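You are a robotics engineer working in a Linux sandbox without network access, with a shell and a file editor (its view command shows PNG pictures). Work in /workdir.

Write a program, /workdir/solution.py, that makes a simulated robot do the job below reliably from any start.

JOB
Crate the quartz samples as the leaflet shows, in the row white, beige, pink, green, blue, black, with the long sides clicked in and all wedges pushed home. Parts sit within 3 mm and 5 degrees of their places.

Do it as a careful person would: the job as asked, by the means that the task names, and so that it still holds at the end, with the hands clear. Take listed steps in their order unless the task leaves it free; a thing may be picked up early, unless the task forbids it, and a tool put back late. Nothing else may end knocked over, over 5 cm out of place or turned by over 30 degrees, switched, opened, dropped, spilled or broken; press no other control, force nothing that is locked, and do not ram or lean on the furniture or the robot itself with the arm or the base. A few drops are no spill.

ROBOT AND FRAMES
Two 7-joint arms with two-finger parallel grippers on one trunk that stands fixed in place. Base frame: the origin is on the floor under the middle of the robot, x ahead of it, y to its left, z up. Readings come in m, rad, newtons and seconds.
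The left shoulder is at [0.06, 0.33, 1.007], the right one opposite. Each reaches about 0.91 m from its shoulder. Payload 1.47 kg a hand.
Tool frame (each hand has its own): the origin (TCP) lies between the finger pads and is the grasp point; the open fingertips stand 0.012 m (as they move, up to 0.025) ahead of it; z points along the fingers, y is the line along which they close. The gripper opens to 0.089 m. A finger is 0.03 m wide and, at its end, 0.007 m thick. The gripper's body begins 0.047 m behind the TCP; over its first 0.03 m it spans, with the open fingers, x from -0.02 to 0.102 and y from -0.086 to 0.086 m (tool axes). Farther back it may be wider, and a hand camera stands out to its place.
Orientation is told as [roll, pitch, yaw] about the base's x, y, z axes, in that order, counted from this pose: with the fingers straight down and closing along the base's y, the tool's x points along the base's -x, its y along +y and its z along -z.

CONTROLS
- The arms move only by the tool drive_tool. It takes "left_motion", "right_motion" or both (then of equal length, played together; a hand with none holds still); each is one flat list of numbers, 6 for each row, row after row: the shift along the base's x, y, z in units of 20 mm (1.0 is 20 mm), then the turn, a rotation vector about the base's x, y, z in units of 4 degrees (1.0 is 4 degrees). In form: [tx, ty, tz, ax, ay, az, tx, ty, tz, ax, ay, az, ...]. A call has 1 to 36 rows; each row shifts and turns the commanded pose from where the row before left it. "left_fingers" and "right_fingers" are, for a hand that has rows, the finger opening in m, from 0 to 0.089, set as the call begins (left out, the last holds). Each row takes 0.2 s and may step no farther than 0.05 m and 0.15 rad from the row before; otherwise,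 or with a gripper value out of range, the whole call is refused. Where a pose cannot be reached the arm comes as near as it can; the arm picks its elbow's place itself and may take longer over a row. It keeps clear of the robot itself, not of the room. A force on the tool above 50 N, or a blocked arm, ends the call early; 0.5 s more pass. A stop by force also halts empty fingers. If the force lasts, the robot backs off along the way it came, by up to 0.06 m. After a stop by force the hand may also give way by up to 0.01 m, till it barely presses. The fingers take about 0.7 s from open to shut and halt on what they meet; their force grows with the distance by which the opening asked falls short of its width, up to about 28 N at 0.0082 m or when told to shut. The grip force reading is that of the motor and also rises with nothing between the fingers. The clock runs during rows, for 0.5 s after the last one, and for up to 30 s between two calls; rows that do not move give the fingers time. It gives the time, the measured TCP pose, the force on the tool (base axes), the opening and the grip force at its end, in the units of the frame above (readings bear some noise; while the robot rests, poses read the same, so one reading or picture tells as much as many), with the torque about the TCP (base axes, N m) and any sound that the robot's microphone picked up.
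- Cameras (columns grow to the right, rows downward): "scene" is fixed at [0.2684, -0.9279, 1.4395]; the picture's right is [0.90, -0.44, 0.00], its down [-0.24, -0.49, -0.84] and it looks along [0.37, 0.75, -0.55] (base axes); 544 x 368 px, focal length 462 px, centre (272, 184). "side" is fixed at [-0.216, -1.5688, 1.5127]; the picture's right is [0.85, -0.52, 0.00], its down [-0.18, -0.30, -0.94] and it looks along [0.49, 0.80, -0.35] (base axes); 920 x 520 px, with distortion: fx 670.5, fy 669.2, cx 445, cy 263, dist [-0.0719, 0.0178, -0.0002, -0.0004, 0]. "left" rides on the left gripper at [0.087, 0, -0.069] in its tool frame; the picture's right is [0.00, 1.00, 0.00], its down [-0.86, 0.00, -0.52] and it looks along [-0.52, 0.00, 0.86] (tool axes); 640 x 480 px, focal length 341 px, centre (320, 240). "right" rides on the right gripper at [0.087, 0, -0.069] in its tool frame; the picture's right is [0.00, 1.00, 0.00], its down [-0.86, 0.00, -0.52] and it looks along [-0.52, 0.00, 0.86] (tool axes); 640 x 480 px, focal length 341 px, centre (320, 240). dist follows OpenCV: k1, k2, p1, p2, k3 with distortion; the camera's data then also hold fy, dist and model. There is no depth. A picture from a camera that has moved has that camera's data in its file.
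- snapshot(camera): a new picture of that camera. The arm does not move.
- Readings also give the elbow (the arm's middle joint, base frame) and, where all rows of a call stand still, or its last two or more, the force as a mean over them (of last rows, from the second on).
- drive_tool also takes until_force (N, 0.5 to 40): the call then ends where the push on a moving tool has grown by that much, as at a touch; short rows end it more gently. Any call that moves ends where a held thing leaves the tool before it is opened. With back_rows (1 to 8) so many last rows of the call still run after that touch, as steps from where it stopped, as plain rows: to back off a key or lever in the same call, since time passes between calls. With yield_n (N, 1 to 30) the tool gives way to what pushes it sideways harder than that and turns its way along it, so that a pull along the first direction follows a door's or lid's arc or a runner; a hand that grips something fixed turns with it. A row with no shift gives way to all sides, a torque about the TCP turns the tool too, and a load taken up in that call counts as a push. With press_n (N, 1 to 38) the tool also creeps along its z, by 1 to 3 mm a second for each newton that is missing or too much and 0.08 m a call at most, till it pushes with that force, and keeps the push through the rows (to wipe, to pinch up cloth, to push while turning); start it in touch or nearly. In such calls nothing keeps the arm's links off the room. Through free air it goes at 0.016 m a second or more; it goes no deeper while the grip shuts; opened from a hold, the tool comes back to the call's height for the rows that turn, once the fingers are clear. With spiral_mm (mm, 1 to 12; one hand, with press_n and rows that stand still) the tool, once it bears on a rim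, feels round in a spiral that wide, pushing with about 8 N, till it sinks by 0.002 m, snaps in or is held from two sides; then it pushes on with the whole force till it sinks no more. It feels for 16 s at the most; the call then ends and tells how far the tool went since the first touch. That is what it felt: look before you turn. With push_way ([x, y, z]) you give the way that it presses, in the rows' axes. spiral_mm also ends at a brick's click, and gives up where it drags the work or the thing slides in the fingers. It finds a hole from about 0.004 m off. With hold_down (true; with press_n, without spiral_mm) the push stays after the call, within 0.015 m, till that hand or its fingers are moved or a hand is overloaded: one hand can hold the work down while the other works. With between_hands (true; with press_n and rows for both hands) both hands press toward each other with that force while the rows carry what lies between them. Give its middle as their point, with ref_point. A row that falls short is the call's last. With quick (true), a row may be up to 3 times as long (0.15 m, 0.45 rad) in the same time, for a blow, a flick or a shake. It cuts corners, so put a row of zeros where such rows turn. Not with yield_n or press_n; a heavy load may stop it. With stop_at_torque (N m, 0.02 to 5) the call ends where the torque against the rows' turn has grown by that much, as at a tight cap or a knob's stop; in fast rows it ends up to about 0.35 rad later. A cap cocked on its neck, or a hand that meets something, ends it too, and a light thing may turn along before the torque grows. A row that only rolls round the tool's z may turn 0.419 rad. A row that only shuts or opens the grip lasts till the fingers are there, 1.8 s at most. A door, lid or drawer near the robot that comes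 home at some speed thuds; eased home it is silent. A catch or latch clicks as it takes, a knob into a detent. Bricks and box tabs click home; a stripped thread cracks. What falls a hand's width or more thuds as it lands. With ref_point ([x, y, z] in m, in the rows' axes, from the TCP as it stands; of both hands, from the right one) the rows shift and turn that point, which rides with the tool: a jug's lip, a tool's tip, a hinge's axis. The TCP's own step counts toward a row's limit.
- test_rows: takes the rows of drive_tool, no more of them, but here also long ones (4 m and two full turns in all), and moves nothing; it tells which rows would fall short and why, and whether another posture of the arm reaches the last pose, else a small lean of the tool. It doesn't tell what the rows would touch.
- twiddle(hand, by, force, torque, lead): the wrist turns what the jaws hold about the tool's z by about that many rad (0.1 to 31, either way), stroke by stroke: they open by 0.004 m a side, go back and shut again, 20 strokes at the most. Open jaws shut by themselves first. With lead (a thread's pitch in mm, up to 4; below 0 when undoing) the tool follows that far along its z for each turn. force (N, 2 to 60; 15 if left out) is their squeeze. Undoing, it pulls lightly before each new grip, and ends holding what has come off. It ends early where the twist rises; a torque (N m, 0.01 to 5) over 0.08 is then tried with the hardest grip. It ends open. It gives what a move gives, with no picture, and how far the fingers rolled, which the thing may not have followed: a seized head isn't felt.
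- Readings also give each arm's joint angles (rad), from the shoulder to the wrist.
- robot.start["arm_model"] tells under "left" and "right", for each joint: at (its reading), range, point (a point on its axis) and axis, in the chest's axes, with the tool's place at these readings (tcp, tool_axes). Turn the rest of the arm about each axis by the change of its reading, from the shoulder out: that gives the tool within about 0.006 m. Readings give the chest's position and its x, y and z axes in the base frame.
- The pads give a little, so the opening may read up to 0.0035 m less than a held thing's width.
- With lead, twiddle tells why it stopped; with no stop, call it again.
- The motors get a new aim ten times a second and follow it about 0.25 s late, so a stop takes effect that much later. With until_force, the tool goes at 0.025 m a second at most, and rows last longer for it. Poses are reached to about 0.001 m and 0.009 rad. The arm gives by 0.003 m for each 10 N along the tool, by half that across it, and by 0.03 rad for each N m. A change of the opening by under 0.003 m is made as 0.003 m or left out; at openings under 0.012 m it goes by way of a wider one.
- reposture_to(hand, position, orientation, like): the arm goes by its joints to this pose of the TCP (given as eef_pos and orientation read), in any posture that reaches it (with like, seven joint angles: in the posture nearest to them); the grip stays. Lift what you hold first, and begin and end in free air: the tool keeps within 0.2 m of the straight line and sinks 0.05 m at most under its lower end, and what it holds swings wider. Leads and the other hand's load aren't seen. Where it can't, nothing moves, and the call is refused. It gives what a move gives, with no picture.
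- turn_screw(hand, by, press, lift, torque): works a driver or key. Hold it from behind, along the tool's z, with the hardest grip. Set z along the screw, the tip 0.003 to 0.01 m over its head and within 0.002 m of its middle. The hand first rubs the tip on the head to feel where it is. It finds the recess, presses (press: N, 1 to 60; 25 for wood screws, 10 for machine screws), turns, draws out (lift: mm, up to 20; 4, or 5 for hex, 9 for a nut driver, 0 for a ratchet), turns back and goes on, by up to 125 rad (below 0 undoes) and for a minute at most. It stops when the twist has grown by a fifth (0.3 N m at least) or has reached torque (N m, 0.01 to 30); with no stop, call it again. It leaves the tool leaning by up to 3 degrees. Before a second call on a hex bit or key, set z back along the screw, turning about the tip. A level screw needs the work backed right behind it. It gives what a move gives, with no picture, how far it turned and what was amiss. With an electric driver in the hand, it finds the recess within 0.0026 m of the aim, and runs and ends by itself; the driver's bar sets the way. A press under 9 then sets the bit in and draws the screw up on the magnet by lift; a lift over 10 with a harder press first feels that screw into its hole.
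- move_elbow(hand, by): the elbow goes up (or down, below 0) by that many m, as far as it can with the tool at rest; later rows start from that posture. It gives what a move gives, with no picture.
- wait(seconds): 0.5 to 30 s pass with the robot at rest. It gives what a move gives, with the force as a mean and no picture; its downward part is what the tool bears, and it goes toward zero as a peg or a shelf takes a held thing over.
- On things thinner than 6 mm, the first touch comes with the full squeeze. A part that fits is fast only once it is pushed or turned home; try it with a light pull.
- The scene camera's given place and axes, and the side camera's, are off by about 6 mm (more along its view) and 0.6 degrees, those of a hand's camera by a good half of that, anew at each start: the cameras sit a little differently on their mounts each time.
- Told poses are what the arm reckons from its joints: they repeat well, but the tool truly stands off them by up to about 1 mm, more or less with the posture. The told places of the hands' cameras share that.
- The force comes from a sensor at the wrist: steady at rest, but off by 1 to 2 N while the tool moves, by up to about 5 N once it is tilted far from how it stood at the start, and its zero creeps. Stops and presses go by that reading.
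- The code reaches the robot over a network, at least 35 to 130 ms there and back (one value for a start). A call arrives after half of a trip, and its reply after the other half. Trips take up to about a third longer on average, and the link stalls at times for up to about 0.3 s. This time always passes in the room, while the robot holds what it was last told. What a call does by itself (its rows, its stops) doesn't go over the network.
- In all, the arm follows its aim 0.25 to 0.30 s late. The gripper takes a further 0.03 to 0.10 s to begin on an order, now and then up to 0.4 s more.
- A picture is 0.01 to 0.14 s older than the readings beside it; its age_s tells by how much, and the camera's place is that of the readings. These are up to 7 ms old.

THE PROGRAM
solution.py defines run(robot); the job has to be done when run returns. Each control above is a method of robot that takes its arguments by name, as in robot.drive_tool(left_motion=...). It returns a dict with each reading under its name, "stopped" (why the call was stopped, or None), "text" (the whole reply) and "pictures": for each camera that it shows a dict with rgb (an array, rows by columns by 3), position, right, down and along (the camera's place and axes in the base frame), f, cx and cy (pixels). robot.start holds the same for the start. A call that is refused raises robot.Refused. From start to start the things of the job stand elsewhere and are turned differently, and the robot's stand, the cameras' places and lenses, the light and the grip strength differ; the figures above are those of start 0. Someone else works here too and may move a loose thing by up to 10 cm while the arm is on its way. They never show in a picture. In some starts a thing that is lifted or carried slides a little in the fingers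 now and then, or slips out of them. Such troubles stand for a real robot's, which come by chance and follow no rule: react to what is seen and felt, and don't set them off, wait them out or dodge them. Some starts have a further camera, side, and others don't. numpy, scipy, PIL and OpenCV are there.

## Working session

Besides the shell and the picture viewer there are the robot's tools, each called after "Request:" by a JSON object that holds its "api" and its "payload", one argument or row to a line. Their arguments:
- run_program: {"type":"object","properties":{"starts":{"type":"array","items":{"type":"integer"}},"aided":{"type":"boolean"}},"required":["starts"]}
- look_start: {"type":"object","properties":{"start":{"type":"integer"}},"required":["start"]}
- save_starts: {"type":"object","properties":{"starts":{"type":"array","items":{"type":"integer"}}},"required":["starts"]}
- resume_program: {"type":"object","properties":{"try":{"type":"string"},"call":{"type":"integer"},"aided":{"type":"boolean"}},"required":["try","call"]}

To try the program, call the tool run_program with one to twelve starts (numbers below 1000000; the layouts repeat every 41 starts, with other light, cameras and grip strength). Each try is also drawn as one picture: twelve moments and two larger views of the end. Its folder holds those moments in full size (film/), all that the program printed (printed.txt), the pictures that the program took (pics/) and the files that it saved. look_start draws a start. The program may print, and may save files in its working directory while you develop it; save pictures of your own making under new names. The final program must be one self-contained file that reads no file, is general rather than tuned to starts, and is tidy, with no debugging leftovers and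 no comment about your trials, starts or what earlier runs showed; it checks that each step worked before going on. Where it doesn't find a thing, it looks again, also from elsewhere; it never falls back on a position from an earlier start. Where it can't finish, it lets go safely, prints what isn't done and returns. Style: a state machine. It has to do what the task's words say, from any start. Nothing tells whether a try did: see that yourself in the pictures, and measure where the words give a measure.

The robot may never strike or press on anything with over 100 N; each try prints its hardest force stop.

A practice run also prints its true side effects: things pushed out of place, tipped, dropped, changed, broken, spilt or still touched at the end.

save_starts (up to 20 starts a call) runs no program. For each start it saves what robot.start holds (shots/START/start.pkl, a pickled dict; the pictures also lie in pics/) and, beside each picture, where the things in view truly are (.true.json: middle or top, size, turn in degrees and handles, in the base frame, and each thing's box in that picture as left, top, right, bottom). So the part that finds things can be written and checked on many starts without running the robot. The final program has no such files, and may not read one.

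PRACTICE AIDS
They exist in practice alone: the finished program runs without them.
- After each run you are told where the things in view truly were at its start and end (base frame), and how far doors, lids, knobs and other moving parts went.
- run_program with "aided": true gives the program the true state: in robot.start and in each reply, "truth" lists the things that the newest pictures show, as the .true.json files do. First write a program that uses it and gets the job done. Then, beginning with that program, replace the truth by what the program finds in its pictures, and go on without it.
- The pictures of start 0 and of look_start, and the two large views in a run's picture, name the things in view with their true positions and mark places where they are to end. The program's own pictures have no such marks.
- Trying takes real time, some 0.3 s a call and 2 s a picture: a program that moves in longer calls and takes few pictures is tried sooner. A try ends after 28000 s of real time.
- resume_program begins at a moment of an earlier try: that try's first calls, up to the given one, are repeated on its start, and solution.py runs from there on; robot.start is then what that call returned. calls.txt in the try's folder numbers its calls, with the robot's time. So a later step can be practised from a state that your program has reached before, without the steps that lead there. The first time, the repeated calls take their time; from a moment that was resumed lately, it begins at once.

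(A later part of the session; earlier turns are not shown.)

```bash
cd /workdir; sed -n '/== #39/,/== #53/p' runs/019_start25/log.txt | cut -c1-170 | sed 's/ g=.*//' | grep -v '^      '; grep -A3 -e '^==' -e "^-- carry" runs/019_start25/log.txt | grep -e '^==' -e 'fit part' | sed 's/doubt.*//' | cut -c1-75 | paste -sd' ' | sed 's/==/\n==/g; s/  */ /g; s/ fit part//g; s/lean0 tw0 //g' | cut -c1-260
```

```text
== #39 fetch batten: left tilt31 lean-10 tw-15 x-4 z33 open47 cost3.2
   #40 t=96 r9  [ 547.9 -559.  1070.1] F=[0.1, 0.0, 0.3] w=88.8 
   #41 t=97.2 move_elbow pos=[ 548.9  560.2 1069.8] left J=[  8  12 -38  88   9  80  -8] None
   #42 t=102 l19 fingers=0.0473 [754.6  78.7 824.9] F=[0.2, -0.1, 0.5] w=46.8 
   fit part [ 0.9  0.4 -0.4  0.1 -0.1 -0.2] share 0.79 n 78 doubt [0.6 0.1 0.3 0.5 0.5 0.1]
-- grip 43
   #44 t=103 l4  [769.2  85.4 798.5] F=[0.3, -0.3, 0.4] w=46.8 
   #45 t=105 l6 force=4 [783.8  90.6 772.9] F=[0.3, 0.2, 1.5] w=46.8 row 6 : FORCE
   #46 t=107 l6  [754.3  79.8 823.8] F=[0.2, -0.1, 0.0] w=46.8 
Trouble in grip: the fingers met something on their way to the batten
-- recover 46
-- search 46
   #47 t=108.4 move_elbow pos=[754.7  79.6 823.8] left J=[ 41  51 -25  80 -10  30  79] None
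   #48 t=113 l18 fingers=0.089 [720.2 129.8 999.6] F=[0.2, -0.3, 0.3] w=88.8 
   #50 t=118 l24 fingers=0.089 [715.9 112.6 940.2] F=[0.1, -0.1, 0.6] w=88.8 
   #52 t=122 l18 fingers=0.089 [669.1 100.4 983.6] F=[0.2, -0.3, 0.5] w=88.8 
   fit crate [-0.4  1.1 -0.   0.  -0.  -0. ] share 0.91 n 300 doubt [0.1 0.1 0.1 0.  0.  0.1] crate-station [-0.4  1.1 -0.  -0. ]
-- clear_the_way 53
== #53 fetch batten: left tilt31 lean-10 tw-15 x-4 z33 open47 cost3.4

== #39 fetch batten: left tilt31 lean-10 tw-15 x-4 z33 open47 cost3.2 
== #53 fetch batten: left tilt31 lean-10 tw-15 x-4 z33 open47 cost3.4 [-0. 0. -0.1 0.1 0. 0. ] share 0.81 n 78 
== #64 far comb: left tilt0 x-0 z45 open33 cost0.0 [-0.5 0.3 0.2 0.1 -0. -0.3] share 0.70 n 236 [-0.1 -0.1 0.2 -0.1 0.1 -0.4] share 0.59 n 125 
== #79 near comb: left tilt0 x-0 z45 open33 cost0.0 [-0.7 0.2 -0.1 0.1 -0. -0.2] share 0.71 n 234 [ 0.2 -0. 0. -0. -0.1 -0.4] share 0.62 n 123 
== #94 white sample: left tilt-16 x3 z79 open36 cost0.4 [ 0. -1.1 -0.1 0. -0. 0.1] share 0.83 n 34 [ 0.1 0.1 0.3 -0. 0.4 -0.2] share 0.87 n 20 [ 0.1 0.1 0. -0. -0. -0.1] share 0.60 n 20 
== #109 beige sample: left tilt0 x-0 z76 open36 cost0.0 [-0.1 -1. 0.2 0.1 0. -0. ] share 0.75 n 55 [ 0.1 0.2 -0. -0.1 -0. -0.2] share 0.88 n 47 [ 0.1 0.3 -0. 0. -0. -0.1] share 0.87 n 47 
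== #123 pink sample: right tilt8 x-1 z78 open36 cost0.1 [ 0.9 -0.1 0.2 0.3 -0.7 -0.1] share 0.88 n 39 [ 0.4 -0.4 -0.1 0. -0. -0.1] share 0.81 n 37 
== #139 green sample: left tilt0 x-0 z76 open36 cost0.0 [ 0.5 -0.3 0.2 -0.3 0.3 -0. ] share 0.79 n 47 [ 0.5 0. 0.1 -0. -0. 0. ] share 0.64 n 47 
== #155 blue sample: right tilt0 x-0 z76 open36 cost0.0 [ 0.2 0.2 0.9 -0. 0.4 -0.2] share 0.91 n 47 [ 0.2 0.3 0. 0. -0. -0.1] share 0.55 n 47 
== #171 black sample: right tilt0 x-0 z76 open36 cost0.0 [ 0.4 -1.2 -0.3 -0.1 0. 0.2] share 0.78 n 54 [ 0. 0.3 0.5 -0. 0.3 -0.1] share 0.73 n 46 [ 0.2 0.2 0. 0. -0. -0.1] share 0.50 n 46 
== #185 far long side: left tilt8 x8 z126 open33 cost0.6 [-0. -0.1 -0.2 0. -0.1 -0.2] share 0.67 n 68 [-0.1 -0.3 -0. 0. -0. -0.1] share 0.66 n 68 
== #208 near long side: left tilt-8 x-8 z126 open33 cost0.6 [-2.8 -0.1 0.2 -0.1 0. 0.1] share 0.80 n 116 [-1.2 -1. 0.2 -0.4 0.3 -0.2] share 0.64 n 65 
== #226 right end: left tilt8 x-2 z115 open33 cost0.8 [-2.4 0.7 0.2 -0. -0. -0. ] share 0.82 n 129 [-0.7 0.1 -0.3 0. 0.3 -0.2] share 0.59 n 67 [-0.1 0.1 -0.1 0. 0. -0.1] share 0.55 n 67 
== #244 left end: left tilt0 x0 z114 open33 cost0.7 [-2.4 -0.2 0.1 0. 0. -0. ] share 0.76 n 128 [ 0.8 -0.4 0.7 -0. -0.3 -0.4] share 0.56 n 62 
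== #261 far batten: left tilt-8 x-18 z28 open36 cost1.2 [-1.2 -0.2 -0.1 -0. 0. -0.1] share 0.92 n 39 
== #270 far batten: left tilt8 x18 z28 open36 cost1.1 [ 0.1 -0.2 -0.2 0. 0. 0.1] share 0.91 n 39 [ 0.7 0.2 1.2 0. -0.4 -0.3] share 0.90 n 22 [ 0. 0.3 0. 0. -0. -0.2] share 0.68 n 22 
== #289 near batten: left tilt-16 x-16 z30 open36 cost1.3 [ 2. 0.8 -0. -0. -0.1 -0.2] share 0.87 n 50 [-0.1 0.1 -0.2 0. 0.3 -0.2] share 0.84 n 21 [-0.1 0.2 0. 0. 0. -0.1] share 0.81 n 21 
== #303 lid: right tilt-8 x2 z37 open41 cost0.1 [-0.2 -1.3 0.4 -0.3 0.2 -0.1] share 0.75 n 193 [-0. 0.4 0.7 0.4 -0.1 -0.2] share 0.62 n 146 
== #319 far right wedge: left tilt-32 x-1 z36 open42 cost2.9 [ 1.4 -0.5 -0. 0. 0. -1.5] share 0.87 n 50 [ 1.5 0.2 -0.9 0. -1. 0.1] share 0.87 n 42 [ 0.7 0.2 0.1 0. -0. 0. ] share 0.71 n 42 
== #335 far left wedge: left tilt-8 x-5 z28 open42 cost1.0 [ 3.4 -0.7 -0.2 0. 0.3 -0.1] share 0.83 n 58 [ 3. -0.2 -2.5 -0. -0.8 -0.1] share 0.74 n 36 [ 0.1 -0.2 0. -0. -0. -0. ] share 0.55 n 34 
== #350 near right wedge: left tilt8 x-9 z28 open42 cost0.7 [ 0.4 0.5 -0.1 0. -0.1 -0.9] share 0.85 n 73 [ 1. -0.3 0.7 -0.1 -0.4 -0.2] share 0.70 n 75 [ 0.3 -0.2 -0. -0. -0. -0.1] share 0.69 n 75 
== #365 near left wedge: left tilt8 x-9 z28 open42 cost0.7 [-1. 0.4 -0. -0. -0.1 0.2] share 0.79 n 73 [ 0.3 -0.2 0.3 -0.1 0.6 -0.1] share 0.72 n 73 [ 0.2 -0.1 -0. -0. -0. -0.1] share 0.71 n 73 
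```

```bash
cd /workdir && wc -l src/*.py tools/* && cat src/h_job.py
```

```text
   146 src/a_geom.py
   258 src/b_model.py
   313 src/c_vision.py
   232 src/d_arm.py
   263 src/e_scene.py
   209 src/f_plan.py
   457 src/h_job.py
   101 src/y_dev.py
    25 src/z_exp1.py
    69 src/z_exp2.py
     2 src/z_run.py
    45 tools/base.py
    14 tools/build.sh
     1 tools/cal8_left.npy
    12 tools/calib0.py
    58 tools/calib1.py
    38 tools/cam.py
    53 tools/lib.py
    14 tools/mont.py
    16 tools/st.py
    10 tools/t1.py
    11 tools/t10.py
    21 tools/t11.py
    13 tools/t12.py
    17 tools/t2.py
    14 tools/t3.py
    24 tools/t4.py
    14 tools/t5.py
    23 tools/t6.py
     9 tools/t7.py
     7 tools/truth.py
  2489 total

# --------------------------------------------------------------------------
# Moving about and looking
# --------------------------------------------------------------------------

class Trouble(Exception):
    """A step did not work."""


class Worker:
    """Both arms, their cameras, and the scene that they move in."""

    def __init__(self, robot):
        self.robot = robot
        self.arms = [Arm(robot, "left"), Arm(robot, "right")]
        self.scene = None

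    def other(self, arm):
        return self.arms[self.arms[0] is arm]

    def picture(self, arm, data):
        blinds = [finger_boxes(arm.width).grown(2 * MM).at(arm.pose), self.other(arm).boxes()]
        return Picture(data, arm, Boxes.joined(blinds))

    def look(self, arm):
        picture = self.picture(arm, self.robot.snapshot(camera=arm.name)["pictures"][arm.name])
        arm.agree_with(picture)
        return picture

    def obstacles(self, arm):
        return Boxes.joined([self.scene.obstacles(arm.held), self.other(arm).boxes().grown(0.02)])

    def route(self, arm, goal, fingers=None, rounds=400):
        hand = [hand_boxes(round(width, 3)) for width in {arm.width, arm.width if fingers is None else fingers}]
        if arm.held:
            hand.append(arm.held.kind.shape.boxes.at(inverse(arm.grasp)))
        return Router(arm, Boxes.joined(hand), self.obstacles(arm), arm.pose, goal).find(rounds)

    def travel(self, arm, goal, fingers=None):
        arm.raise_elbow()
        poses = self.route(arm, goal, fingers)
        if poses is None:
            raise Trouble("there is no free way")
        if not arm.follow(poses, rest=1, fingers=fingers):
            raise Trouble(f"stopped on the way: {arm.stopped}")
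        arm.fell_short = not arm.is_at(goal, 6 * MM)
        if arm.fell_short:
            raise Trouble("the arm fell short")

    def straighten(self, arm):
        """Rise clear of things and take up the easy posture again."""
        arm.fell_short = False
        arm.nudge(np.r_[0.04 * unit(arm.shoulder - arm.pose[:3, 3])[:2], max(1.1 - arm.pose[2, 3], 0)], pace=0.015)
        arm.reposture(shifted(arm.parking, 0.08 * UP))

    def park(self, arm):
        if not arm.is_at(arm.parking, 0.03):
            self.travel(arm, arm.parking)
        if arm.is_twisted():
            arm.reposture(arm.parking)

    def take_turn(self, arm):
        """Get the other arm out of the way, and this one into a good posture."""
        self.park(self.other(arm))
        if arm.is_twisted():
            self.park(arm)

    def views(self, arm, target, distances):
        """Free tool poses from which the arm's camera sees a target, the steepest and easiest first."""
        obstacles, solids = self.obstacles(arm), self.scene.solids().grown(-2 * MM)
        views = [view for view in viewpoints(arm, target, distances)
                 if arm.boxes(view, hand_boxes(WIDE_OPEN)).clearance(obstacles) > 0.012]
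        return sorted(views, key=lambda view: slope_of_view(view, target) + 0.3 * abs(arm.roll(view))
                      + solids.hide((view @ CAMERA_IN_TOOL)[:3, 3], target[None], 0.02)[0])

    def look_at(self, target, distances, count=1, arm=None):
        """Pictures of a target from as different sides as the nearer arm can manage."""
        arm = arm or min(self.arms, key=lambda arm: np.linalg.norm(arm.shoulder - target))
        self.take_turn(arm)
        views = self.views(arm, target, distances)
        views = views[:1] + [view for view in views[1:] if slope_of_view(view, target) < 42 * DEG]
        chosen = views[:1]
        for _ in range(min(count, len(views)) - 1):
            chosen.append(max(views, key=lambda view: min(np.linalg.norm(view[:3, :3] - c[:3, :3]) for c in chosen)))
        pictures = []
        for view in sorted(chosen, key=lambda view: arm.roll(view) * np.sign(-arm.roll(arm.pose))):
            self.travel(arm, view, WIDE_OPEN)
            pictures.append(self.look(arm))
        return pictures

    def follow_crate(self, pictures):
        """Bring the crate's pose up to date; tell whether the pictures leave it without doubt."""
        fit = self.scene.fit_crate(pictures)
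        self.debug("crate", pictures, None, self.scene.crate, fit)  # DEV
        if fit.count > 60 and fit.share > 0.42:
            self.scene.move_crate(fit.pose)
        return fit.count <= 60 or fit.share > 0.42

    def refit(self, part, pictures, slack, spans=(10, 6, 4, 2.5, 1.5, 1.5), pivot=None):
        fit = fit_edges(part.kind.shape, part.pose, pictures, self.scene.solids(part), slack, spans, pivot)
        self.debug("part", pictures, part, part.pose, fit)  # DEV
        return fit

    def debug(self, *args):  # DEV
        pass  # DEV


# --------------------------------------------------------------------------
# The job, as a state machine: each state does its step and returns the next state
# --------------------------------------------------------------------------

SURVEY = [((-70, 160), (140, 130), (120, 430), (-70, 450)), ((-70, -140), (150, -130), (20, -430))]
WHOLE_BENCH = (0, 0, 0.34, 0.64)
TRIES = 6                  # for each seat
PECKS = [(0, 0), (0, 0.7), (0, -0.7), (1, 0), (-1, 0), (0.8, 0.8), (-0.8, -0.8), (0.8, -0.8), (-0.8, 0.8)]


class Job(Worker):
    def __init__(self, robot):
        super().__init__(robot)
        self.seats = leaflet_steps()
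        self.plan = None
        self.pictures = []
        self.last_seen = None      # where to begin a search
        self.surveys = 0

    def waiting(self):
        return [seat for seat in self.seats if not seat.part]

    def run(self, state=None):
        state = state or self.get_ready
        while state:
            try:
                state = state()
            except (Trouble, self.robot.Refused) as trouble:
                print(f"Trouble in {state.__name__}: {trouble}")
                seat = (self.waiting() or self.seats[-1:])[0]
                seat.tries += 1
                state = self.recover if seat.tries < TRIES else self.give_up if seat.tries == TRIES else None
        undone = ", ".join(map(str, self.waiting()))
        print(f"Not done: {undone}." if undone else "The samples are crated.")

    # ---- getting to know the bench

    def get_ready(self):
        """Find the base in the first pictures, or else from above the bench."""
        station = find_base([self.picture(arm, self.robot.start["pictures"][arm.name]) for arm in self.arms])
        for arm in self.arms:
            arm.reposture(arm.parking)
        near, _, right, left, top = BASE_REGION
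        for y in (0, left / 2, right / 2):
            if station is None:
                self.scene = Scene(frame((near + 0.25, y, top)), np.eye(4), [])
                station = find_base(self.look_at(self.scene.at(50, 0, 0), (0.36, 0.42), 2))
        self.scene = None if station is None else Scene(station, station, [])
        if not self.scene:
            raise Trouble("the base doesn't show")
        return self.calibrate

    def calibrate(self):
        """Find how each camera sits on its mount, and make both arms agree on where the base is."""
        scene, stations, self.pictures = self.scene, [], []
        for arm, spots in zip(self.arms, SURVEY):
            pictures = self.look_at(scene.at(0, 0, 0), (0.23, 0.29), 5, arm)
            stations.append(calibrate(arm, pictures, scene.station, Boxes.of([])))
            if stations[-1] is None:
                raise Trouble("the base doesn't show well enough")
            scene.station = scene.crate = stations[0]
            shift = stations[0][:3, 3] - stations[-1][:3, 3] - arm.bias
            arm.bias = arm.bias + shift
            arm.shift_readings(shift)
            for x, y in spots:
                pictures += self.look_at(scene.at(x, y, BENCH_Z), (0.36, 0.42), 1, arm)
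            self.pictures += pictures
        return self.survey

    def survey(self):
        scene, pictures = self.scene, self.pictures
        scene.leaflet = find_leaflet(pictures, scene.station)
        find_missing(scene, pictures, scene.region(*WHOLE_BENCH))
        scene.surveyed, self.pictures = True, []
        return self.search if any(map(scene.missing, KIT)) else self.clear_the_way

    def clear_the_way(self):
        """Bring nearer now what would be out of reach, or hemmed in, once the crate stands."""
        for kind in FETCHING_HOLDS:
            later = self.scene.foreseen(self.seats, kind)
            seats = [seat for seat in self.seats if seat.kind is kind]
            parts = [part for part in self.scene.parts if part.kind is kind]
            plans = [plan for plan in match_up(later, self.arms, parts, seats) if plan.cost < AWKWARD]
            parts = [part for part in parts if all(plan.part is not part for plan in plans)]
            for part, seat in zip(parts, [seat for seat in seats if all(plan.seat is not seat for plan in plans)]):
                self.plan = None if part.fetched else plan_fetching(self.scene, later, self.arms, part, seat)
                if self.plan:
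                    return self.approach
        return self.choose

    # ---- one part after the other

    def go_on(self):
        return self.choose if self.seats[0].part else self.clear_the_way

    def choose(self):
        """Plan the leaflet's next step."""
        waiting = self.waiting()
        if not waiting:
            return self.inspect
        seats = [seat for seat in waiting if (seat.kind, seat.colour) == (waiting[0].kind, waiting[0].colour)]
        parts = [part for part in self.scene.parts if not part.seated and seats[0].takes(part)]
        if not parts:
            return self.search
        plans = match_up(self.scene, self.arms, parts, seats)
        if plans:
            self.plan = plans[0]
            return self.approach
        for part in parts:
            self.plan = plan_fetching(self.scene, self.scene, self.arms, part, seats[0])
            if self.plan:
                return self.approach
        raise Trouble(f"no way to bring the {seats[0]} to its place")

    def approach(self):
        """Bring the hand close to the part, and see exactly where it is."""
        plan = self.plan
        arm, part = plan.arm, plan.part
        self.take_turn(arm)
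        self.travel(arm, shifted(plan.pick, plan.run_up), plan.opening)
        slack = (4, 2, 0.7, 0.5, 0, 2) if part.sunk else slack_on_floor(part.pose, 4, 4)
        fit = self.refit(part, [self.look(arm)], slack)
        if not fit.is_sure(0.4 if part.sunk or part.kind is LID else 0.65) and (fit.share < 0.4 or not part.sought):
            self.lose(part)
            raise Trouble(f"the {part.kind.name} isn't seen where it was")
        part.pose, part.sought = fit.pose, False
        return self.grip

    def grip(self):
        plan = self.plan
        arm, part, pick = plan.arm, plan.part, plan.pick
        start = shifted(pick, plan.run_up)
        self.last_seen = part.middle
        arm.follow([start, shifted(pick, 0.03 * unit(plan.run_up))], pace=0.015)
        if not arm.follow([pick], pace=0.005, until_force=4):
            arm.follow([start], pace=0.01)
            raise Trouble(f"the fingers met something on their way to the {part.kind.name}")
        arm.rest(3, fingers=0)
        if not -4 * MM < arm.width - plan.grip.width < max(2 * MM, plan.grip.span - plan.grip.width):
            arm.rest(3, fingers=plan.opening)
            arm.follow([start], pace=0.01)
            raise Trouble(f"the fingers didn't shut on the {part.kind.name}")
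        miss = offset_from(pick, arm.pose)
        arm.held, arm.grasp = part, plan.grip.pose @ frame(miss[:3] * (1, 0, 1), miss[3:] * (0, 1, 0))
        lift = lift_of(part, plan.grip)
        plan.origin, part.sunk, self.last_seen = arm.pose, 0, None
        if not arm.nudge(lift, pace=0.008):
            raise Trouble(f"stopped while lifting: {arm.stopped}")
        return self.carry

    def carry(self):
        """Bring the part before its place, and see how it sits in the hand and where the crate is."""
        plan = self.plan
        arm, part = plan.arm, plan.part
        self.travel(arm, shifted(plan.goal, plan.entry) @ arm.grasp)
        self.check_hold(arm)
        if not plan.seat:
            return self.put_down
        pictures = [self.look(arm)]
        part.pose = arm.pose @ inverse(arm.grasp)
        self.refit(part, pictures, (4, 0.7, 4, 0.5, 4, 0.5), pivot=arm.grasp[:3, 3])  # DEV
        fit = self.refit(part, pictures, (0.4, 0.3, 0.2, 0.1, 0.1, 0.2), (3, 2, 1.5, 1.5), pivot=arm.grasp[:3, 3])
        if fit.share > 0.4:
            part.pose, arm.grasp = fit.pose, inverse(fit.pose) @ arm.pose
        before = self.scene.crate
        self.follow_crate(pictures)
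        plan.goal = self.scene.crate @ inverse(before) @ plan.goal
        if np.linalg.norm(step_between(part.pose, shifted(plan.goal, plan.entry))[0]) > 8 * MM:
            return self.carry
        return self.push_in if part.kind is WEDGE else self.lower

    def put_down(self):
        plan = self.plan
        plan.arm.nudge(-plan.entry - 2 * MM * UP, pace=0.004, until_force=3)
        plan.part.fetched = True
        self.let_go(plan.arm, plan.grip.span + 0.01)
        plan.part.pose = self.refit(plan.part, [self.look(plan.arm)], slack_on_floor(plan.part.pose, 8, 15)).pose
        return self.go_on()

    def hold_at(self, along, across, height):
        """The tool's pose with the held part so many mm off its seat."""
        return self.plan.goal @ spot(along, across, height) @ self.plan.arm.grasp

    def off_seat(self):
        """By how many mm the held part is off its seat: along, across and above it."""
        arm = self.plan.arm
        self.check_hold(arm)
        print("   at", np.round(offset_from(self.plan.goal, arm.pose @ inverse(arm.grasp)) / np.repeat([MM, DEG], 3), 1))  # DEV
        return offset_from(self.plan.goal, arm.pose @ inverse(arm.grasp))[:3] / MM

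    def lower(self):
        """Lower the part into its seat; where it bears on a rim, lift it and try a little aside."""
        plan = self.plan
        arm, kind, rim = plan.arm, plan.part.kind, plan.part.kind.sunk_in
        arm.follow([self.hold_at(0, 0, rim + 9)], pace=0.004)
        for aside in PECKS:
            arm.follow([self.hold_at(*aside, rim + 6), self.hold_at(*aside, rim + 3)], pace=0.004)
            arm.follow([self.hold_at(*aside, rim + 2), self.hold_at(*aside, -3)], pace=0.004, until_force=6)
            height = self.off_seat()[2]
            if height <= (3.5 if kind is SIDE else 2):
                return self.click_in if kind is SIDE else self.release
            print("peck", round(height, 1))  # DEV
            rim = min(rim, height)
        raise Trouble(f"the {plan.seat} doesn't go in")

    def click_in(self):
        arm = self.plan.arm
        for force in (16, 24, 31, 38, 38):
            arm.rest(6, press_n=force, yield_n=2, push_way=[0, 0, -1])
            self.off_seat()  # DEV
            if "snap" in arm.text:
                arm.rest(4, press_n=2, yield_n=2, push_way=[0, 0, -1])
                return self.release
        raise Trouble(f"the {self.plan.seat} doesn't click in")

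    def push_in(self):
        """Slide a wedge through its lug till its head meets the lug; more would only shove the crate."""
        arm = self.plan.arm
        arm.follow([self.hold_at(-WEDGE.sunk_in - 3, 0, 2.5)], pace=0.005)
        for along, height, pace in ((-18, 0.8, 0.003), (-4, 0.2, 0.003), (1.5, 0, 0.001)):
            if not arm.follow([self.hold_at(along, 0, height)], pace=pace, until_force=6):
                break
        if self.off_seat()[0] < -1.5:
            raise Trouble(f"the {self.plan.seat} doesn't go home")
        return self.release

    def let_go(self, arm, opening):
        """Open the fingers and back away from the part."""
        part = arm.held
        part.pose, arm.held = arm.pose @ inverse(arm.grasp), None
        arm.rest(3, fingers=opening)
        way = way_out(arm, arm.pose, opening, self.scene.obstacles(part))[0]
        arm.nudge(0.03 * UP if way is None else way, pace=0.012, rest=1)

    def release(self):
        plan = self.plan
        self.let_go(plan.arm, plan.grip.width + 0.006)
        plan.part.pose, plan.part.seated, plan.seat.part = plan.goal, True, plan.part
        return self.check

    def sits_well(self, part, pictures):
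        fit = self.refit(part, pictures, (3, 1, 1, 1, 1, 2), (8, 5, 3, 2, 1.5, 1.5))
        middle = frame(part.kind.shape.middle)
        miss = offset_from(part.pose @ middle, fit.pose @ middle)
        return fit.is_sure(0.4) and np.linalg.norm(miss[:3]) < 2.3 * MM and np.linalg.norm(miss[3:]) < 4 * DEG

    def check(self):
        """See that the part sits in its place, from above as well if the first picture leaves a doubt."""
        arm, seat = self.plan.arm, self.plan.seat
        pictures = [self.look(arm)]
        if not (self.follow_crate(pictures) and self.sits_well(seat.part, pictures)):
            print("second look")  # DEV
            pictures = self.look_at(seat.part.middle, (0.22, 0.28), 2, arm)
            self.follow_crate(pictures)
            if seat.kind is not SIDE and not self.sits_well(seat.part, pictures):
                self.unseat(seat, pictures)
        self.surveys = 0
        return self.choose

    def inspect(self):
        """Look over the wedges once more, and take the hands away."""
        pictures = self.look_at(self.scene.at(0, 0, 113), (0.22, 0.28), 3)
        self.follow_crate(pictures)
        for seat in self.seats:
            if seat.kind is WEDGE and not self.sits_well(seat.part, pictures):
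                self.unseat(seat, pictures)
        for arm in self.arms:
            self.park(arm)

    # ---- when things go wrong

    def check_hold(self, arm):
        if arm.width < self.plan.grip.width - 4 * MM:
            raise Trouble(f"the {arm.held.kind.name} has left the fingers")

    def lose(self, part):
        self.scene.parts.remove(part)
        self.last_seen = part.middle

    def unseat(self, seat, pictures):
        """Find where a part that is off its place sits, so that it can be taken up again."""
        part, seat.part = seat.part, None
        guesses = [replace(part, pose=part.pose @ spot(along, 0, 0)) for along in range(-36, 37, 6)]
        fit = max((fit_edges(part.kind.shape, guess.pose, pictures, self.scene.solids(part), (3, 2, 3, 2, 2, 4))
                   for guess in guesses), key=lambda fit: fit.share)
        part.pose, part.seated, part.sunk = fit.pose, False, part.kind.sunk_in
        if not fit.is_sure():
            self.lose(part)
        raise Trouble(f"the {seat} isn't in its place")

    def search(self):
        """Look for what has gone astray: round where it was last seen, else all over the bench."""
        scene, last_seen, self.last_seen = self.scene, self.last_seen, None
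        if last_seen is not None:
            x, y, _ = apply(inverse(scene.station), last_seen) / MM
            pictures, region = self.look_at(scene.at(x, y, BENCH_Z), (0.3, 0.36), 3), scene.region(x, y, 0.2, 0.2)
        else:
            self.surveys += 1
            if self.surveys > 3:
                return self.give_up
            pictures = [picture for arm, spots in zip(self.arms, SURVEY) for x, y in spots
                        for picture in self.look_at(scene.at(x, y, BENCH_Z), (0.36, 0.42), self.surveys, arm)]
            region = scene.region(*WHOLE_BENCH)
        self.follow_crate(pictures)
        forget_moved(scene, pictures)
        known = list(scene.parts)
        find_missing(scene, pictures, region)
        for part in scene.parts:
            part.sought = part.sought or part not in known
        return self.go_on()

    def recover(self):
        """Get the hands free, and take up the step again from what they still hold."""
        if not (self.scene and self.scene.surveyed):
            return self.calibrate if self.scene else self.get_ready
        for arm in self.arms:
            if arm.held and arm.width < self.plan.grip.width - 4 * MM:
                arm.held.pose = arm.pose @ inverse(arm.grasp)
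                self.lose(arm.held)
                arm.held = None
                arm.nudge(0.04 * UP, pace=0.012)
            if arm.held:
                self.withdraw()
            if arm.fell_short:
                self.straighten(arm)
            if arm.held:
                return self.carry
        return self.go_on() if self.last_seen is None else self.search

    def withdraw(self):
        """Draw the held part out of its seat, if it is there."""
        plan = self.plan
        pose = plan.arm.pose @ inverse(plan.arm.grasp)
        if np.linalg.norm((pose - plan.goal)[:3, 3]) < np.linalg.norm(plan.entry):
            plan.arm.nudge(plan.entry - (pose - plan.goal)[:3, 3] @ unit(plan.entry) * unit(plan.entry), pace=0.008)

    def give_up(self):
        """Put back what a hand still holds, and take the hands away."""
        for arm in self.arms:
            if arm.held:
                self.withdraw()
                self.travel(arm, shifted(self.plan.origin, 0.03 * UP))
                arm.nudge(-0.033 * UP, pace=0.004, until_force=4)
                self.let_go(arm, self.plan.opening)
        for arm in self.arms if self.scene else ():
            self.park(arm)


def run(robot):
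    Job(robot).run()
```

```bash
cd /workdir && cat src/a_geom.py src/b_model.py
```

```text
"""Crate six quartz samples as the leaflet shows.

The leaflet's order is: two combs, six samples, two long sides, two ends, two
battens, the lid, four wedges.  Every part is found by fitting its edges to the
hand cameras' pictures, taken by a grasp that the arm can reach at both ends of
the trip, checked in the hand, felt into its seat and checked there.

Poses are 4 x 4 matrices in metres; the tables of shapes and places are in mm.
"""
import functools
import itertools
import math
from dataclasses import dataclass, replace

import cv2
import numpy as np
from scipy.optimize import least_squares, linear_sum_assignment
from scipy.spatial.transform import Rotation

MM = 0.001
DEG = np.pi / 180
UP = np.array([0.0, 0.0, 1.0])


# --------------------------------------------------------------------------
# Poses and boxes
# --------------------------------------------------------------------------

def frame(position=(0, 0, 0), rotvec=(0, 0, 0)):
    pose = np.eye(4)
    pose[:3, :3] = cv2.Rodrigues(np.array(rotvec, float))[0]
    pose[:3, 3] = position
    return pose


def spot(x, y, z, yaw=0):
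    """An upright pose from millimetres and degrees."""
    return frame(np.array([x, y, z]) * MM, (0, 0, yaw * DEG))


def inverse(pose):
    out = np.eye(4)
    out[:3, :3] = pose[:3, :3].T
    out[:3, 3] = -pose[:3, :3].T @ pose[:3, 3]
    return out


def apply(pose, points):
    return np.asarray(points) @ pose[:3, :3].T + pose[:3, 3]


def shifted(pose, shift):
    out = pose.copy()
    out[:3, 3] += shift
    return out


def turned_about(point, rotvec):
    return frame(point, rotvec) @ frame(-np.asarray(point))


def unit(vector):
    return vector / np.maximum(np.linalg.norm(vector, axis=-1, keepdims=True), 1e-12)


def rotvec_of(matrix):
    return Rotation.from_matrix(matrix[:3, :3]).as_rotvec()


def step_between(start, end):
    """Shift and rotation vector, in the base's axes, that take start to end."""
    return end[:3, 3] - start[:3, 3], rotvec_of(end[:3, :3] @ start[:3, :3].T)


def offset_from(reference, pose):
    """Shift and rotation vector of a pose in the axes of a reference pose."""
    relative = inverse(reference) @ pose
    return np.r_[relative[:3, 3], rotvec_of(relative)]


def yaw_of(pose):
    return np.arctan2(pose[1, 0], pose[0, 0])


class Boxes:
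    """A set of oriented boxes."""

    def __init__(self, centres, axes, halves):
        self.centres, self.axes, self.halves = centres, axes, halves

    @classmethod
    def of(cls, spans):
        """From rows of x0, x1, y0, y1, z0, z1 in mm."""
        spans = np.array(spans, float).reshape(-1, 3, 2) * MM
        return cls(spans.mean(2), np.tile(np.eye(3), (len(spans), 1, 1)), np.abs(np.diff(spans)[..., 0]) / 2)

    @classmethod
    def joined(cls, sets):
        sets = [cls.of([])] + list(sets)
        return cls(*(np.concatenate([getattr(s, name) for s in sets]) for name in ("centres", "axes", "halves")))

    def at(self, pose):
        return Boxes(apply(pose, self.centres), pose[:3, :3] @ self.axes, self.halves)

    def grown(self, margin):
        return Boxes(self.centres, self.axes, self.halves + margin)

    def extents(self):
        return np.einsum("nij,nj->ni", np.abs(self.axes), self.halves)

    def clearance(self, other, enough=0.03):
        """The least gap to another set by separating axes; below zero they overlap."""
        apart = np.abs(self.centres[:, None] - other.centres) - self.extents()[:, None] - other.extents()
        i, j = np.nonzero(apart.max(2) < enough)
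        if not len(i):
            return enough
        mine, theirs = self.axes[i].transpose(0, 2, 1), other.axes[j].transpose(0, 2, 1)
        crossed = np.cross(mine[:, :, None], theirs[:, None]).reshape(-1, 9, 3)
        ways = np.concatenate([mine, theirs, unit(crossed)], 1)
        gaps = np.abs(ways @ (self.centres[i] - other.centres[j])[..., None])
        gaps -= np.abs(ways @ self.axes[i]) @ self.halves[i][..., None]
        gaps -= np.abs(ways @ other.axes[j]) @ other.halves[j][..., None]
        gaps[np.abs(ways).sum(2) < 0.5] = -1
        return min(enough, gaps.max(1).min())

    def hide(self, eye, points, spare=1.5 * MM):
        """Which points lie behind a box as seen from the eye."""
        rays = points - eye
        lengths = np.linalg.norm(rays, axis=1)
        rays = rays / lengths[:, None]
        hidden = np.zeros(len(points), bool)
        if not len(points):
            return hidden
        towards = self.centres - eye
        along = rays @ towards.T
        near = (towards ** 2).sum(1) - along ** 2 < (self.halves ** 2).sum(1)
        i, j = np.nonzero(near)
        origin = np.einsum("nij,ni->nj", self.axes[j], -towards[j])
        way = np.einsum("nij,ni->nj", self.axes[j], rays[i])
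        way[np.abs(way) < 1e-9] = 1e-9
        first, second = (-self.halves[j] - origin) / way, (self.halves[j] - origin) / way
        enter, leave = np.minimum(first, second).max(1), np.maximum(first, second).min(1)
        hidden[i[(enter < leave) & (leave > 0) & (enter < lengths[i] - spare)]] = True
        return hidden


# --------------------------------------------------------------------------
# The kit.  A part's x runs along it, y through its thickness, z up from its foot.
# --------------------------------------------------------------------------

class Shape:
    """Points along a part's edges and on its faces, for vision, and boxes that fill it."""

    def __init__(self, edges, spans):
        rows = []
        for start, end, normals in edges:
            count = max(2, round(1.3 * np.sqrt(np.linalg.norm(end - start))))
            for share in (np.arange(count) + 0.8) / (count + 0.6):
                rows.append([(start + share * (end - start)) * MM, unit(end - start), *normals])
        rows = np.array(rows)
        self.points, self.tangents, self.normals = rows[:, 0], rows[:, 1], rows[:, 2:]
        self.boxes = Boxes.of(spans)
        self.low = (self.boxes.centres - self.boxes.halves).min(0)
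        self.high = (self.boxes.centres + self.boxes.halves).max(0)
        self.middle = (self.low + self.high) / 2
        self.corners = np.array(list(itertools.product(*zip(self.low, self.high))))
        spots = np.array([np.roll((side, u, v), axis) for axis in range(3) for side in (-1, 1)
                          for u in (-0.55, 0, 0.55) for v in (-0.55, 0, 0.55)])
        self.skin = self.boxes.centres[:, None] + spots * self.boxes.halves[:, None]


class Assembly(Shape):
    """Several shapes, each at its pose, as one."""

    def __init__(self, members):
        self.points = np.concatenate([apply(pose, shape.points) for shape, pose in members])
        self.tangents = np.concatenate([shape.tangents @ pose[:3, :3].T for shape, pose in members])
        self.normals = np.concatenate([shape.normals @ pose[:3, :3].T for shape, pose in members])
        self.boxes = Boxes.joined(shape.boxes.at(pose) for shape, pose in members)
        self.middle = self.points.mean(0)


def prism(loop, low, high, axes="xzy", hole=False):
    """Edges of an outline drawn in the first two axes and raised along the third."""
    loop = np.array(loop, float)
    area = np.sum(loop[:, 0] * np.roll(loop[:, 1], -1) - loop[:, 1] * np.roll(loop[:, 0], -1))
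    if (area < 0) != hole:
        loop = loop[::-1]
    basis = np.eye(3)[["xyz".index(name) for name in axes]]
    corners = loop @ basis[:2]
    runs = np.roll(loop, -1, 0) - loop
    walls = unit(np.c_[runs[:, 1], -runs[:, 0]]) @ basis[:2]
    edges = []
    for k, corner in enumerate(corners):
        after = corners[(k + 1) % len(corners)]
        if np.linalg.norm(after - corner) > 4:
            edges.append((corner + low * basis[2], after + low * basis[2], (walls[k], -basis[2])))
            edges.append((corner + high * basis[2], after + high * basis[2], (walls[k], basis[2])))
        if high - low > 4:
            edges.append((corner + low * basis[2], corner + high * basis[2], (walls[k], walls[k - 1])))
    return edges


def oblong(u, v, width, height):
    return [(u + a * width / 2, v + b * height / 2) for a, b in ((-1, -1), (1, -1), (1, 1), (-1, 1))]


def mirrored(half):
    return half + [(-u, v) for u, v in reversed(half)]


def notch(middle, width, floor, mouth, bevel):
    """A bevelled cut in an outline, in order of falling x."""
    right, left, brim = middle + width / 2, middle - width / 2, mouth + np.sign(floor - mouth) * bevel
    return [(right + bevel, mouth), (right, brim), (right, floor), (left, floor), (left, brim), (left - bevel, mouth)]


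def block(x0, x1, y0, y1, z0, z1):
    return prism([(x0, y0), (x1, y0), (x1, y1), (x0, y1)], z0, z1, "xyz")


def plate(spans, half=4.5):
    """Boxes for both halves of a plate, from x0, x1, z0, z1 of one half."""
    return [(side * x0, side * x1, -half, half, z0, z1) for x0, x1, z0, z1 in spans
            for side in ((1,) if x0 == -x1 else (1, -1))]


def comb_shape():
    half = [(25, 0), (25, 11), (98, 11), (98, 41)]
    for middle in (82.5, 49.5, 16.5):
        half += notch(middle, 13.2, 19, 41, 1.5)
    spans = [(-25, 25, 0, 11), (-98, 98, 11, 19), (-9.9, 9.9, 19, 41), (23.1, 42.9, 19, 41),
             (56.1, 75.9, 19, 41), (89.1, 98, 19, 41)]
    return Shape(prism(mirrored(half), -4.5, 4.5), plate(spans))


def side_shape():
    half = [(45, 0), (45, 11), (125, 11), (125, 115), *notch(104.5, 10, 63, 115, 2),
            (73, 115), (73, 142), (69, 146), (41, 146), (37, 142), (37, 115)]
    edges = prism(mirrored(half), -4.5, 4.5)
    for x in (-55, 55):
        edges += prism(oblong(x, 128.8, 14.8, 11.6), -4.5, 4.5, hole=True)
    spans = [(-45, 45, 0, 11), (-125, 125, 11, 63), (-99.5, 99.5, 63, 115), (109.5, 125, 63, 115),
             (37, 73, 115, 123), (37, 47.6, 123, 134.6), (62.4, 73, 123, 134.6), (37, 73, 134.6, 146)]
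    return Shape(edges, plate(spans))


def end_shape():
    half = [*notch(53.5, 10, 52, 0, 1.5)[::-1], (74, 0), (74, 104), *notch(26, 13.2, 94, 104, 1.5)]
    spans = [(-48.5, 48.5, 0, 52), (58.5, 74, 0, 52), (-74, 74, 52, 94), (-19.4, 19.4, 94, 104), (32.6, 74, 94, 104)]
    return Shape(prism(mirrored(half), -4.5, 4.5), plate(spans))


def solid_shape(*spans):
    return Shape([edge for span in spans for edge in block(*span)], spans)


def lid_shape():
    handle = (-88, 88, -8.5, 8.5, 9, 27)
    edges = block(-122, 122, -82, 82, 0, 9) + block(*handle)
    for x, y in itertools.product((-55, 55), (-53.5, 53.5)):
        edges += prism(oblong(x, y, 37.6, 10.6), 0, 9, "xyz", hole=True)
    spans = [handle, (-122, 122, -48.2, 48.2, 0, 9)]
    for side in (-1, 1):
        spans.append((-122, 122, side * 58.8, side * 82, 0, 9))
        spans += [(x0, x1, side * 48.2, side * 58.8, 0, 9) for x0, x1 in ((-122, -73.8), (-36.2, 36.2), (73.8, 122))]
    return Shape(edges, spans)


def wedge_shape():
    head = (-11, 11, -9, 9, 0, 20)
    tongue = prism([(11, -6.5), (29, -6.5), (41, -4), (41, 4), (29, 6.5), (11, 6.5)], 0, 9.5, "xyz")
    for start, end, _ in tongue:
        for corner in (start, end):
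            if corner[0] > 40:
                corner[2] = min(corner[2], 6.5)
    return Shape(block(*head) + tongue, [head, (11, 29, -6.5, 6.5, 0, 9.5), (29, 41, -5, 5, 0, 7.5)])


def base_shape():
    edges = prism(oblong(0, 0, 160, 270), 0, 0, "xyz")
    for x, length in ((-53.5, 91), (-26, 51), (26, 51), (53.5, 91)):
        edges += prism(oblong(x, 0, 10, length), 0, 0, "xyz", hole=True)
    return Shape([edge for edge in edges if edge[2][1][2] > 0], [(-80, 80, -135, 135, -36, 0)])


def leaflet_shape():
    """The leaflet as if it lay flat, from the middle of its lower edge."""
    edges = prism(oblong(148.5, 0, 297, 420), 0, 0, "xyz")
    return Shape([edge for edge in edges if edge[2][1][2] > 0], [(-12, 297, -210, 210, -6, 0)])


@dataclass(eq=False)
class Kind:
    """What the hand needs to know about one kind of part (mm and degrees)."""
    name: str
    shape: Shape
    thickness: float       # between the fingers
    holds: list            # place along the part, top and floor of the fingers' hold, and its cost
    tilt: float            # of the hand about the closing line, at the most
    leans: tuple           # by which the fingers may tip the part as they shut
    sunk_in: float         # travel from meeting its seat to sitting in it
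    rests: tuple           # turns that lay it on each face that it can rest on, the likeliest first

    def resting_poses(self):
        poses = [frame(rotvec=np.array(turn) * DEG) for turn in self.rests]
        return [shifted(pose, -apply(pose, self.shape.corners)[:, 2].min() * UP) for pose in poses]


def holds(top, floors, places, cost=0.0):
    return [(side * along, top, floor, cost + 0.4 * k + 0.3 * n) for k, floor in enumerate(floors)
            for n, along in enumerate(places) for side in ({1, -1} if along else {1})]


UPRIGHT, FLAT, UPSIDE_DOWN = (0, 0, 0), (90, 0, 0), (180, 0, 0)
COMB = Kind("comb", comb_shape(), 9, holds(41, (21, 25), (0,)) + holds(41, (21,), (33,), 1.5), 48, (0,), 11, (FLAT,))
SAMPLE = Kind("sample", solid_shape((-45, 45, -6, 6, 0, 80)), 12, holds(80, (52, 60), (0, 10, 20)), 48,
              (0, 2, -2, 3.5, -3.5), 22, (FLAT, UPRIGHT))
SIDE = Kind("long side", side_shape(), 9, holds(115, (100.5,), (0, 10)) + holds(140, (104, 112), (55,), 2), 48,
            (0,), 11, (FLAT,))
END = Kind("end", end_shape(), 9, holds(104, (80, 89.5), (0,)), 48, (0,), 104, (FLAT, UPRIGHT))
BATTEN = Kind("batten", solid_shape((-113, 113, -6, 6, 5, 15), (-98, 98, -5, 5, 0, 5)), 12,
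              holds(15, (2.5,), (0, 20, 32)), 32, (0,), 15, (UPRIGHT, FLAT, UPSIDE_DOWN))
LID = Kind("lid", lid_shape(), 17, holds(27, (11,), (0, 12)), 48, (0,), 31, (UPRIGHT,))
WEDGE = Kind("wedge", wedge_shape(), 18, [(x, 20, floor, cost + (floor > 2)) for x, cost in ((-7, 0), (-10, 0.5), (-13, 1.5)) for floor in (2, 8)], 32, (0,), 30,
             (UPRIGHT, FLAT, (-90, 0, 0), UPSIDE_DOWN, (0, -90, 0)))
KIT = {COMB: 2, SAMPLE: 6, SIDE: 2, END: 2, LID: 1, BATTEN: 2, WEDGE: 4}

# Holds that serve to bring a part nearer: x, y, top, floor, heading of the closing line, width, cost.
FETCHING_HOLDS = {
    BATTEN: [(x, 0, 15, floor, 0, 12, (x / 70) ** 2 + (floor > 2)) for x in (0, -40, 40, -75, 75, -100, 100) for floor in (1.5, 7)],
    LID: [(x, 0, 27, 10.5, 0, 17, (x / 25) ** 2) for x in (0, -25, 25)],
    WEDGE: [(0, 0, 20, 1.5, 0, 18, 0), (-6, 0, 20, 1.5, 0, 18, 0.5), (-12, 0, 20, 1.5, 0, 18, 2), (0, 0, 20, 7.5, 0, 18, 0.5),
            (22, 0, 9.5, 1.5, 0, 13, 1), (32, 0, 9.5, 1.5, 0, 13, 2.5), (0, 0, 20, 11, 90, 22, 0.7), (15, 0, 6.5, 1.5, 90, 52, 1.5)]}
BASE = base_shape()
LEAFLET = leaflet_shape()
LEAFLET_LEAN = frame((0, 0, 13 * MM), (0, -58 * DEG, 0))

# The samples in the order of their row, each with its colour as a share of the base's.
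ROW = {"white": (0.77, 0.78, 0.87), "beige": (0.64, 0.56, 0.50), "pink": (0.69, 0.54, 0.59),
       "green": (0.39, 0.46, 0.45), "blue": (0.38, 0.44, 0.58), "black": (0.34, 0.35, 0.40)}

BASE_REGION = (0.3, 0.95, -0.4, 0.4, 0.776)    # x0, x1, y0, y1 and the height of its top, in the base frame

# Places are given from the middle of the base's top, x away from the robot.
BENCH_Z = -36
STAND_Z = -30
COMB_STANDS = [spot(x, 0, STAND_Z, 90) for x in (-131, -175)]
SAMPLE_STANDS = [spot(x, -215, STAND_Z, 90) for x in range(-150, 101, 50)]
SIDE_STANDS = [spot(-25, y, STAND_Z) for y in (355, 400)]
END_STANDS = [spot(x, 310, STAND_Z) for x in (63, -113)]
STANDS_OF = {COMB: COMB_STANDS, SAMPLE: SAMPLE_STANDS, SIDE: SIDE_STANDS, END: END_STANDS}
BENCH = Boxes.of([(-400, 600, -900, 900, BENCH_Z - 40, BENCH_Z), (400, 600, -900, 900, BENCH_Z, 600)])
UNSURVEYED = Boxes.of([(-300, 600, -900, 900, BENCH_Z, 130), (210, 600, -600, 160, 130, 250)])


def stand_boxes():
    sets = [Boxes.of([(x0, x1, y0, y1, BENCH_Z, STAND_Z) for x0, x1, y0, y1 in
                      ((-193, -113, -60, 60), (-170, 120, -242, -188), (-190, 140, 292, 418))])]
    for stands, (x0, x1), gap, height in ((COMB_STANDS, (9, 25), 5.3, 17), (SAMPLE_STANDS, (0, 27), 6.8, 20),
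                                          (SIDE_STANDS, (23, 39), 5.3, 21), (END_STANDS, (34, 50), 5.3, 21)):
        posts = Boxes.of([(a * x0, a * x1, b * gap, b * (gap + 8), 0, height) for a in (-1, 1) for b in (-1, 1)])
        sets += [posts.at(stand) for stand in stands]
    return Boxes.joined(sets)


STANDS = stand_boxes()


# --------------------------------------------------------------------------
# The hand and the arm
# --------------------------------------------------------------------------

HAND_DOWN = np.diag([-1.0, 1.0, -1.0])
WIDE_OPEN = 0.089
EASY_POSTURE = np.array([-25, 5, 0, 95, 0, 90, 0]) * DEG
WRIST_BEHIND, WRIST_ASIDE = 0.247, 0.076
FULL_STRETCH, FULL_ROLL = 0.636, 152 * DEG
CAMERA_IN_TOOL = frame((0.0866, 0, -0.0695), (0, -31.14 * DEG, 0)) @ frame(rotvec=(0, 0, np.pi / 2))


def tip_ahead(width):
    """How far the fingertips stand ahead of the TCP at an opening."""
    return np.interp(width, (0, 0.02, 0.035, 0.05, 0.07, 0.089), (0.0242, 0.0245, 0.0238, 0.0222, 0.018, 0.012))


def finger_boxes(width):
    w, tip = width / MM / 2, tip_ahead(width) / MM
    spans = [(-15, 15, w, w + 7, tip - 41, tip - 3), (-12, 12, w, w + 7, tip - 3, tip),
             (-8, 8, w + 7, w + 13, tip - 41, tip - 7), (-15, 15, w + 2, w + 19, -48, tip - 38),
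             (-9, 9, w + 19, w + 33, -60, tip - 50), (-9, 9, w + 33, min(w + 49, 86), -68, tip - 60)]
    return Boxes.of([(x0, x1, s * y0, s * y1, z0, z1) for x0, x1, y0, y1, z0, z1 in spans for s in (-1, 1)])


HAND_BODY = Boxes.of([(-23, 33, -52, 52, -85, -46), (-37, 37, -52, 52, -150, -85), (-56, -25, -17, 17, -118, -79),
                      (-40, 40, -52, 52, -285, -150)])
HAND_CAMERA = Boxes.of([(71, 111, -14, 14, -98, -60), (33, 75, -6, 6, -126, -86)])


@functools.lru_cache(64)
def hand_boxes(width):
    return Boxes.joined([finger_boxes(width), HAND_BODY, HAND_CAMERA])
```

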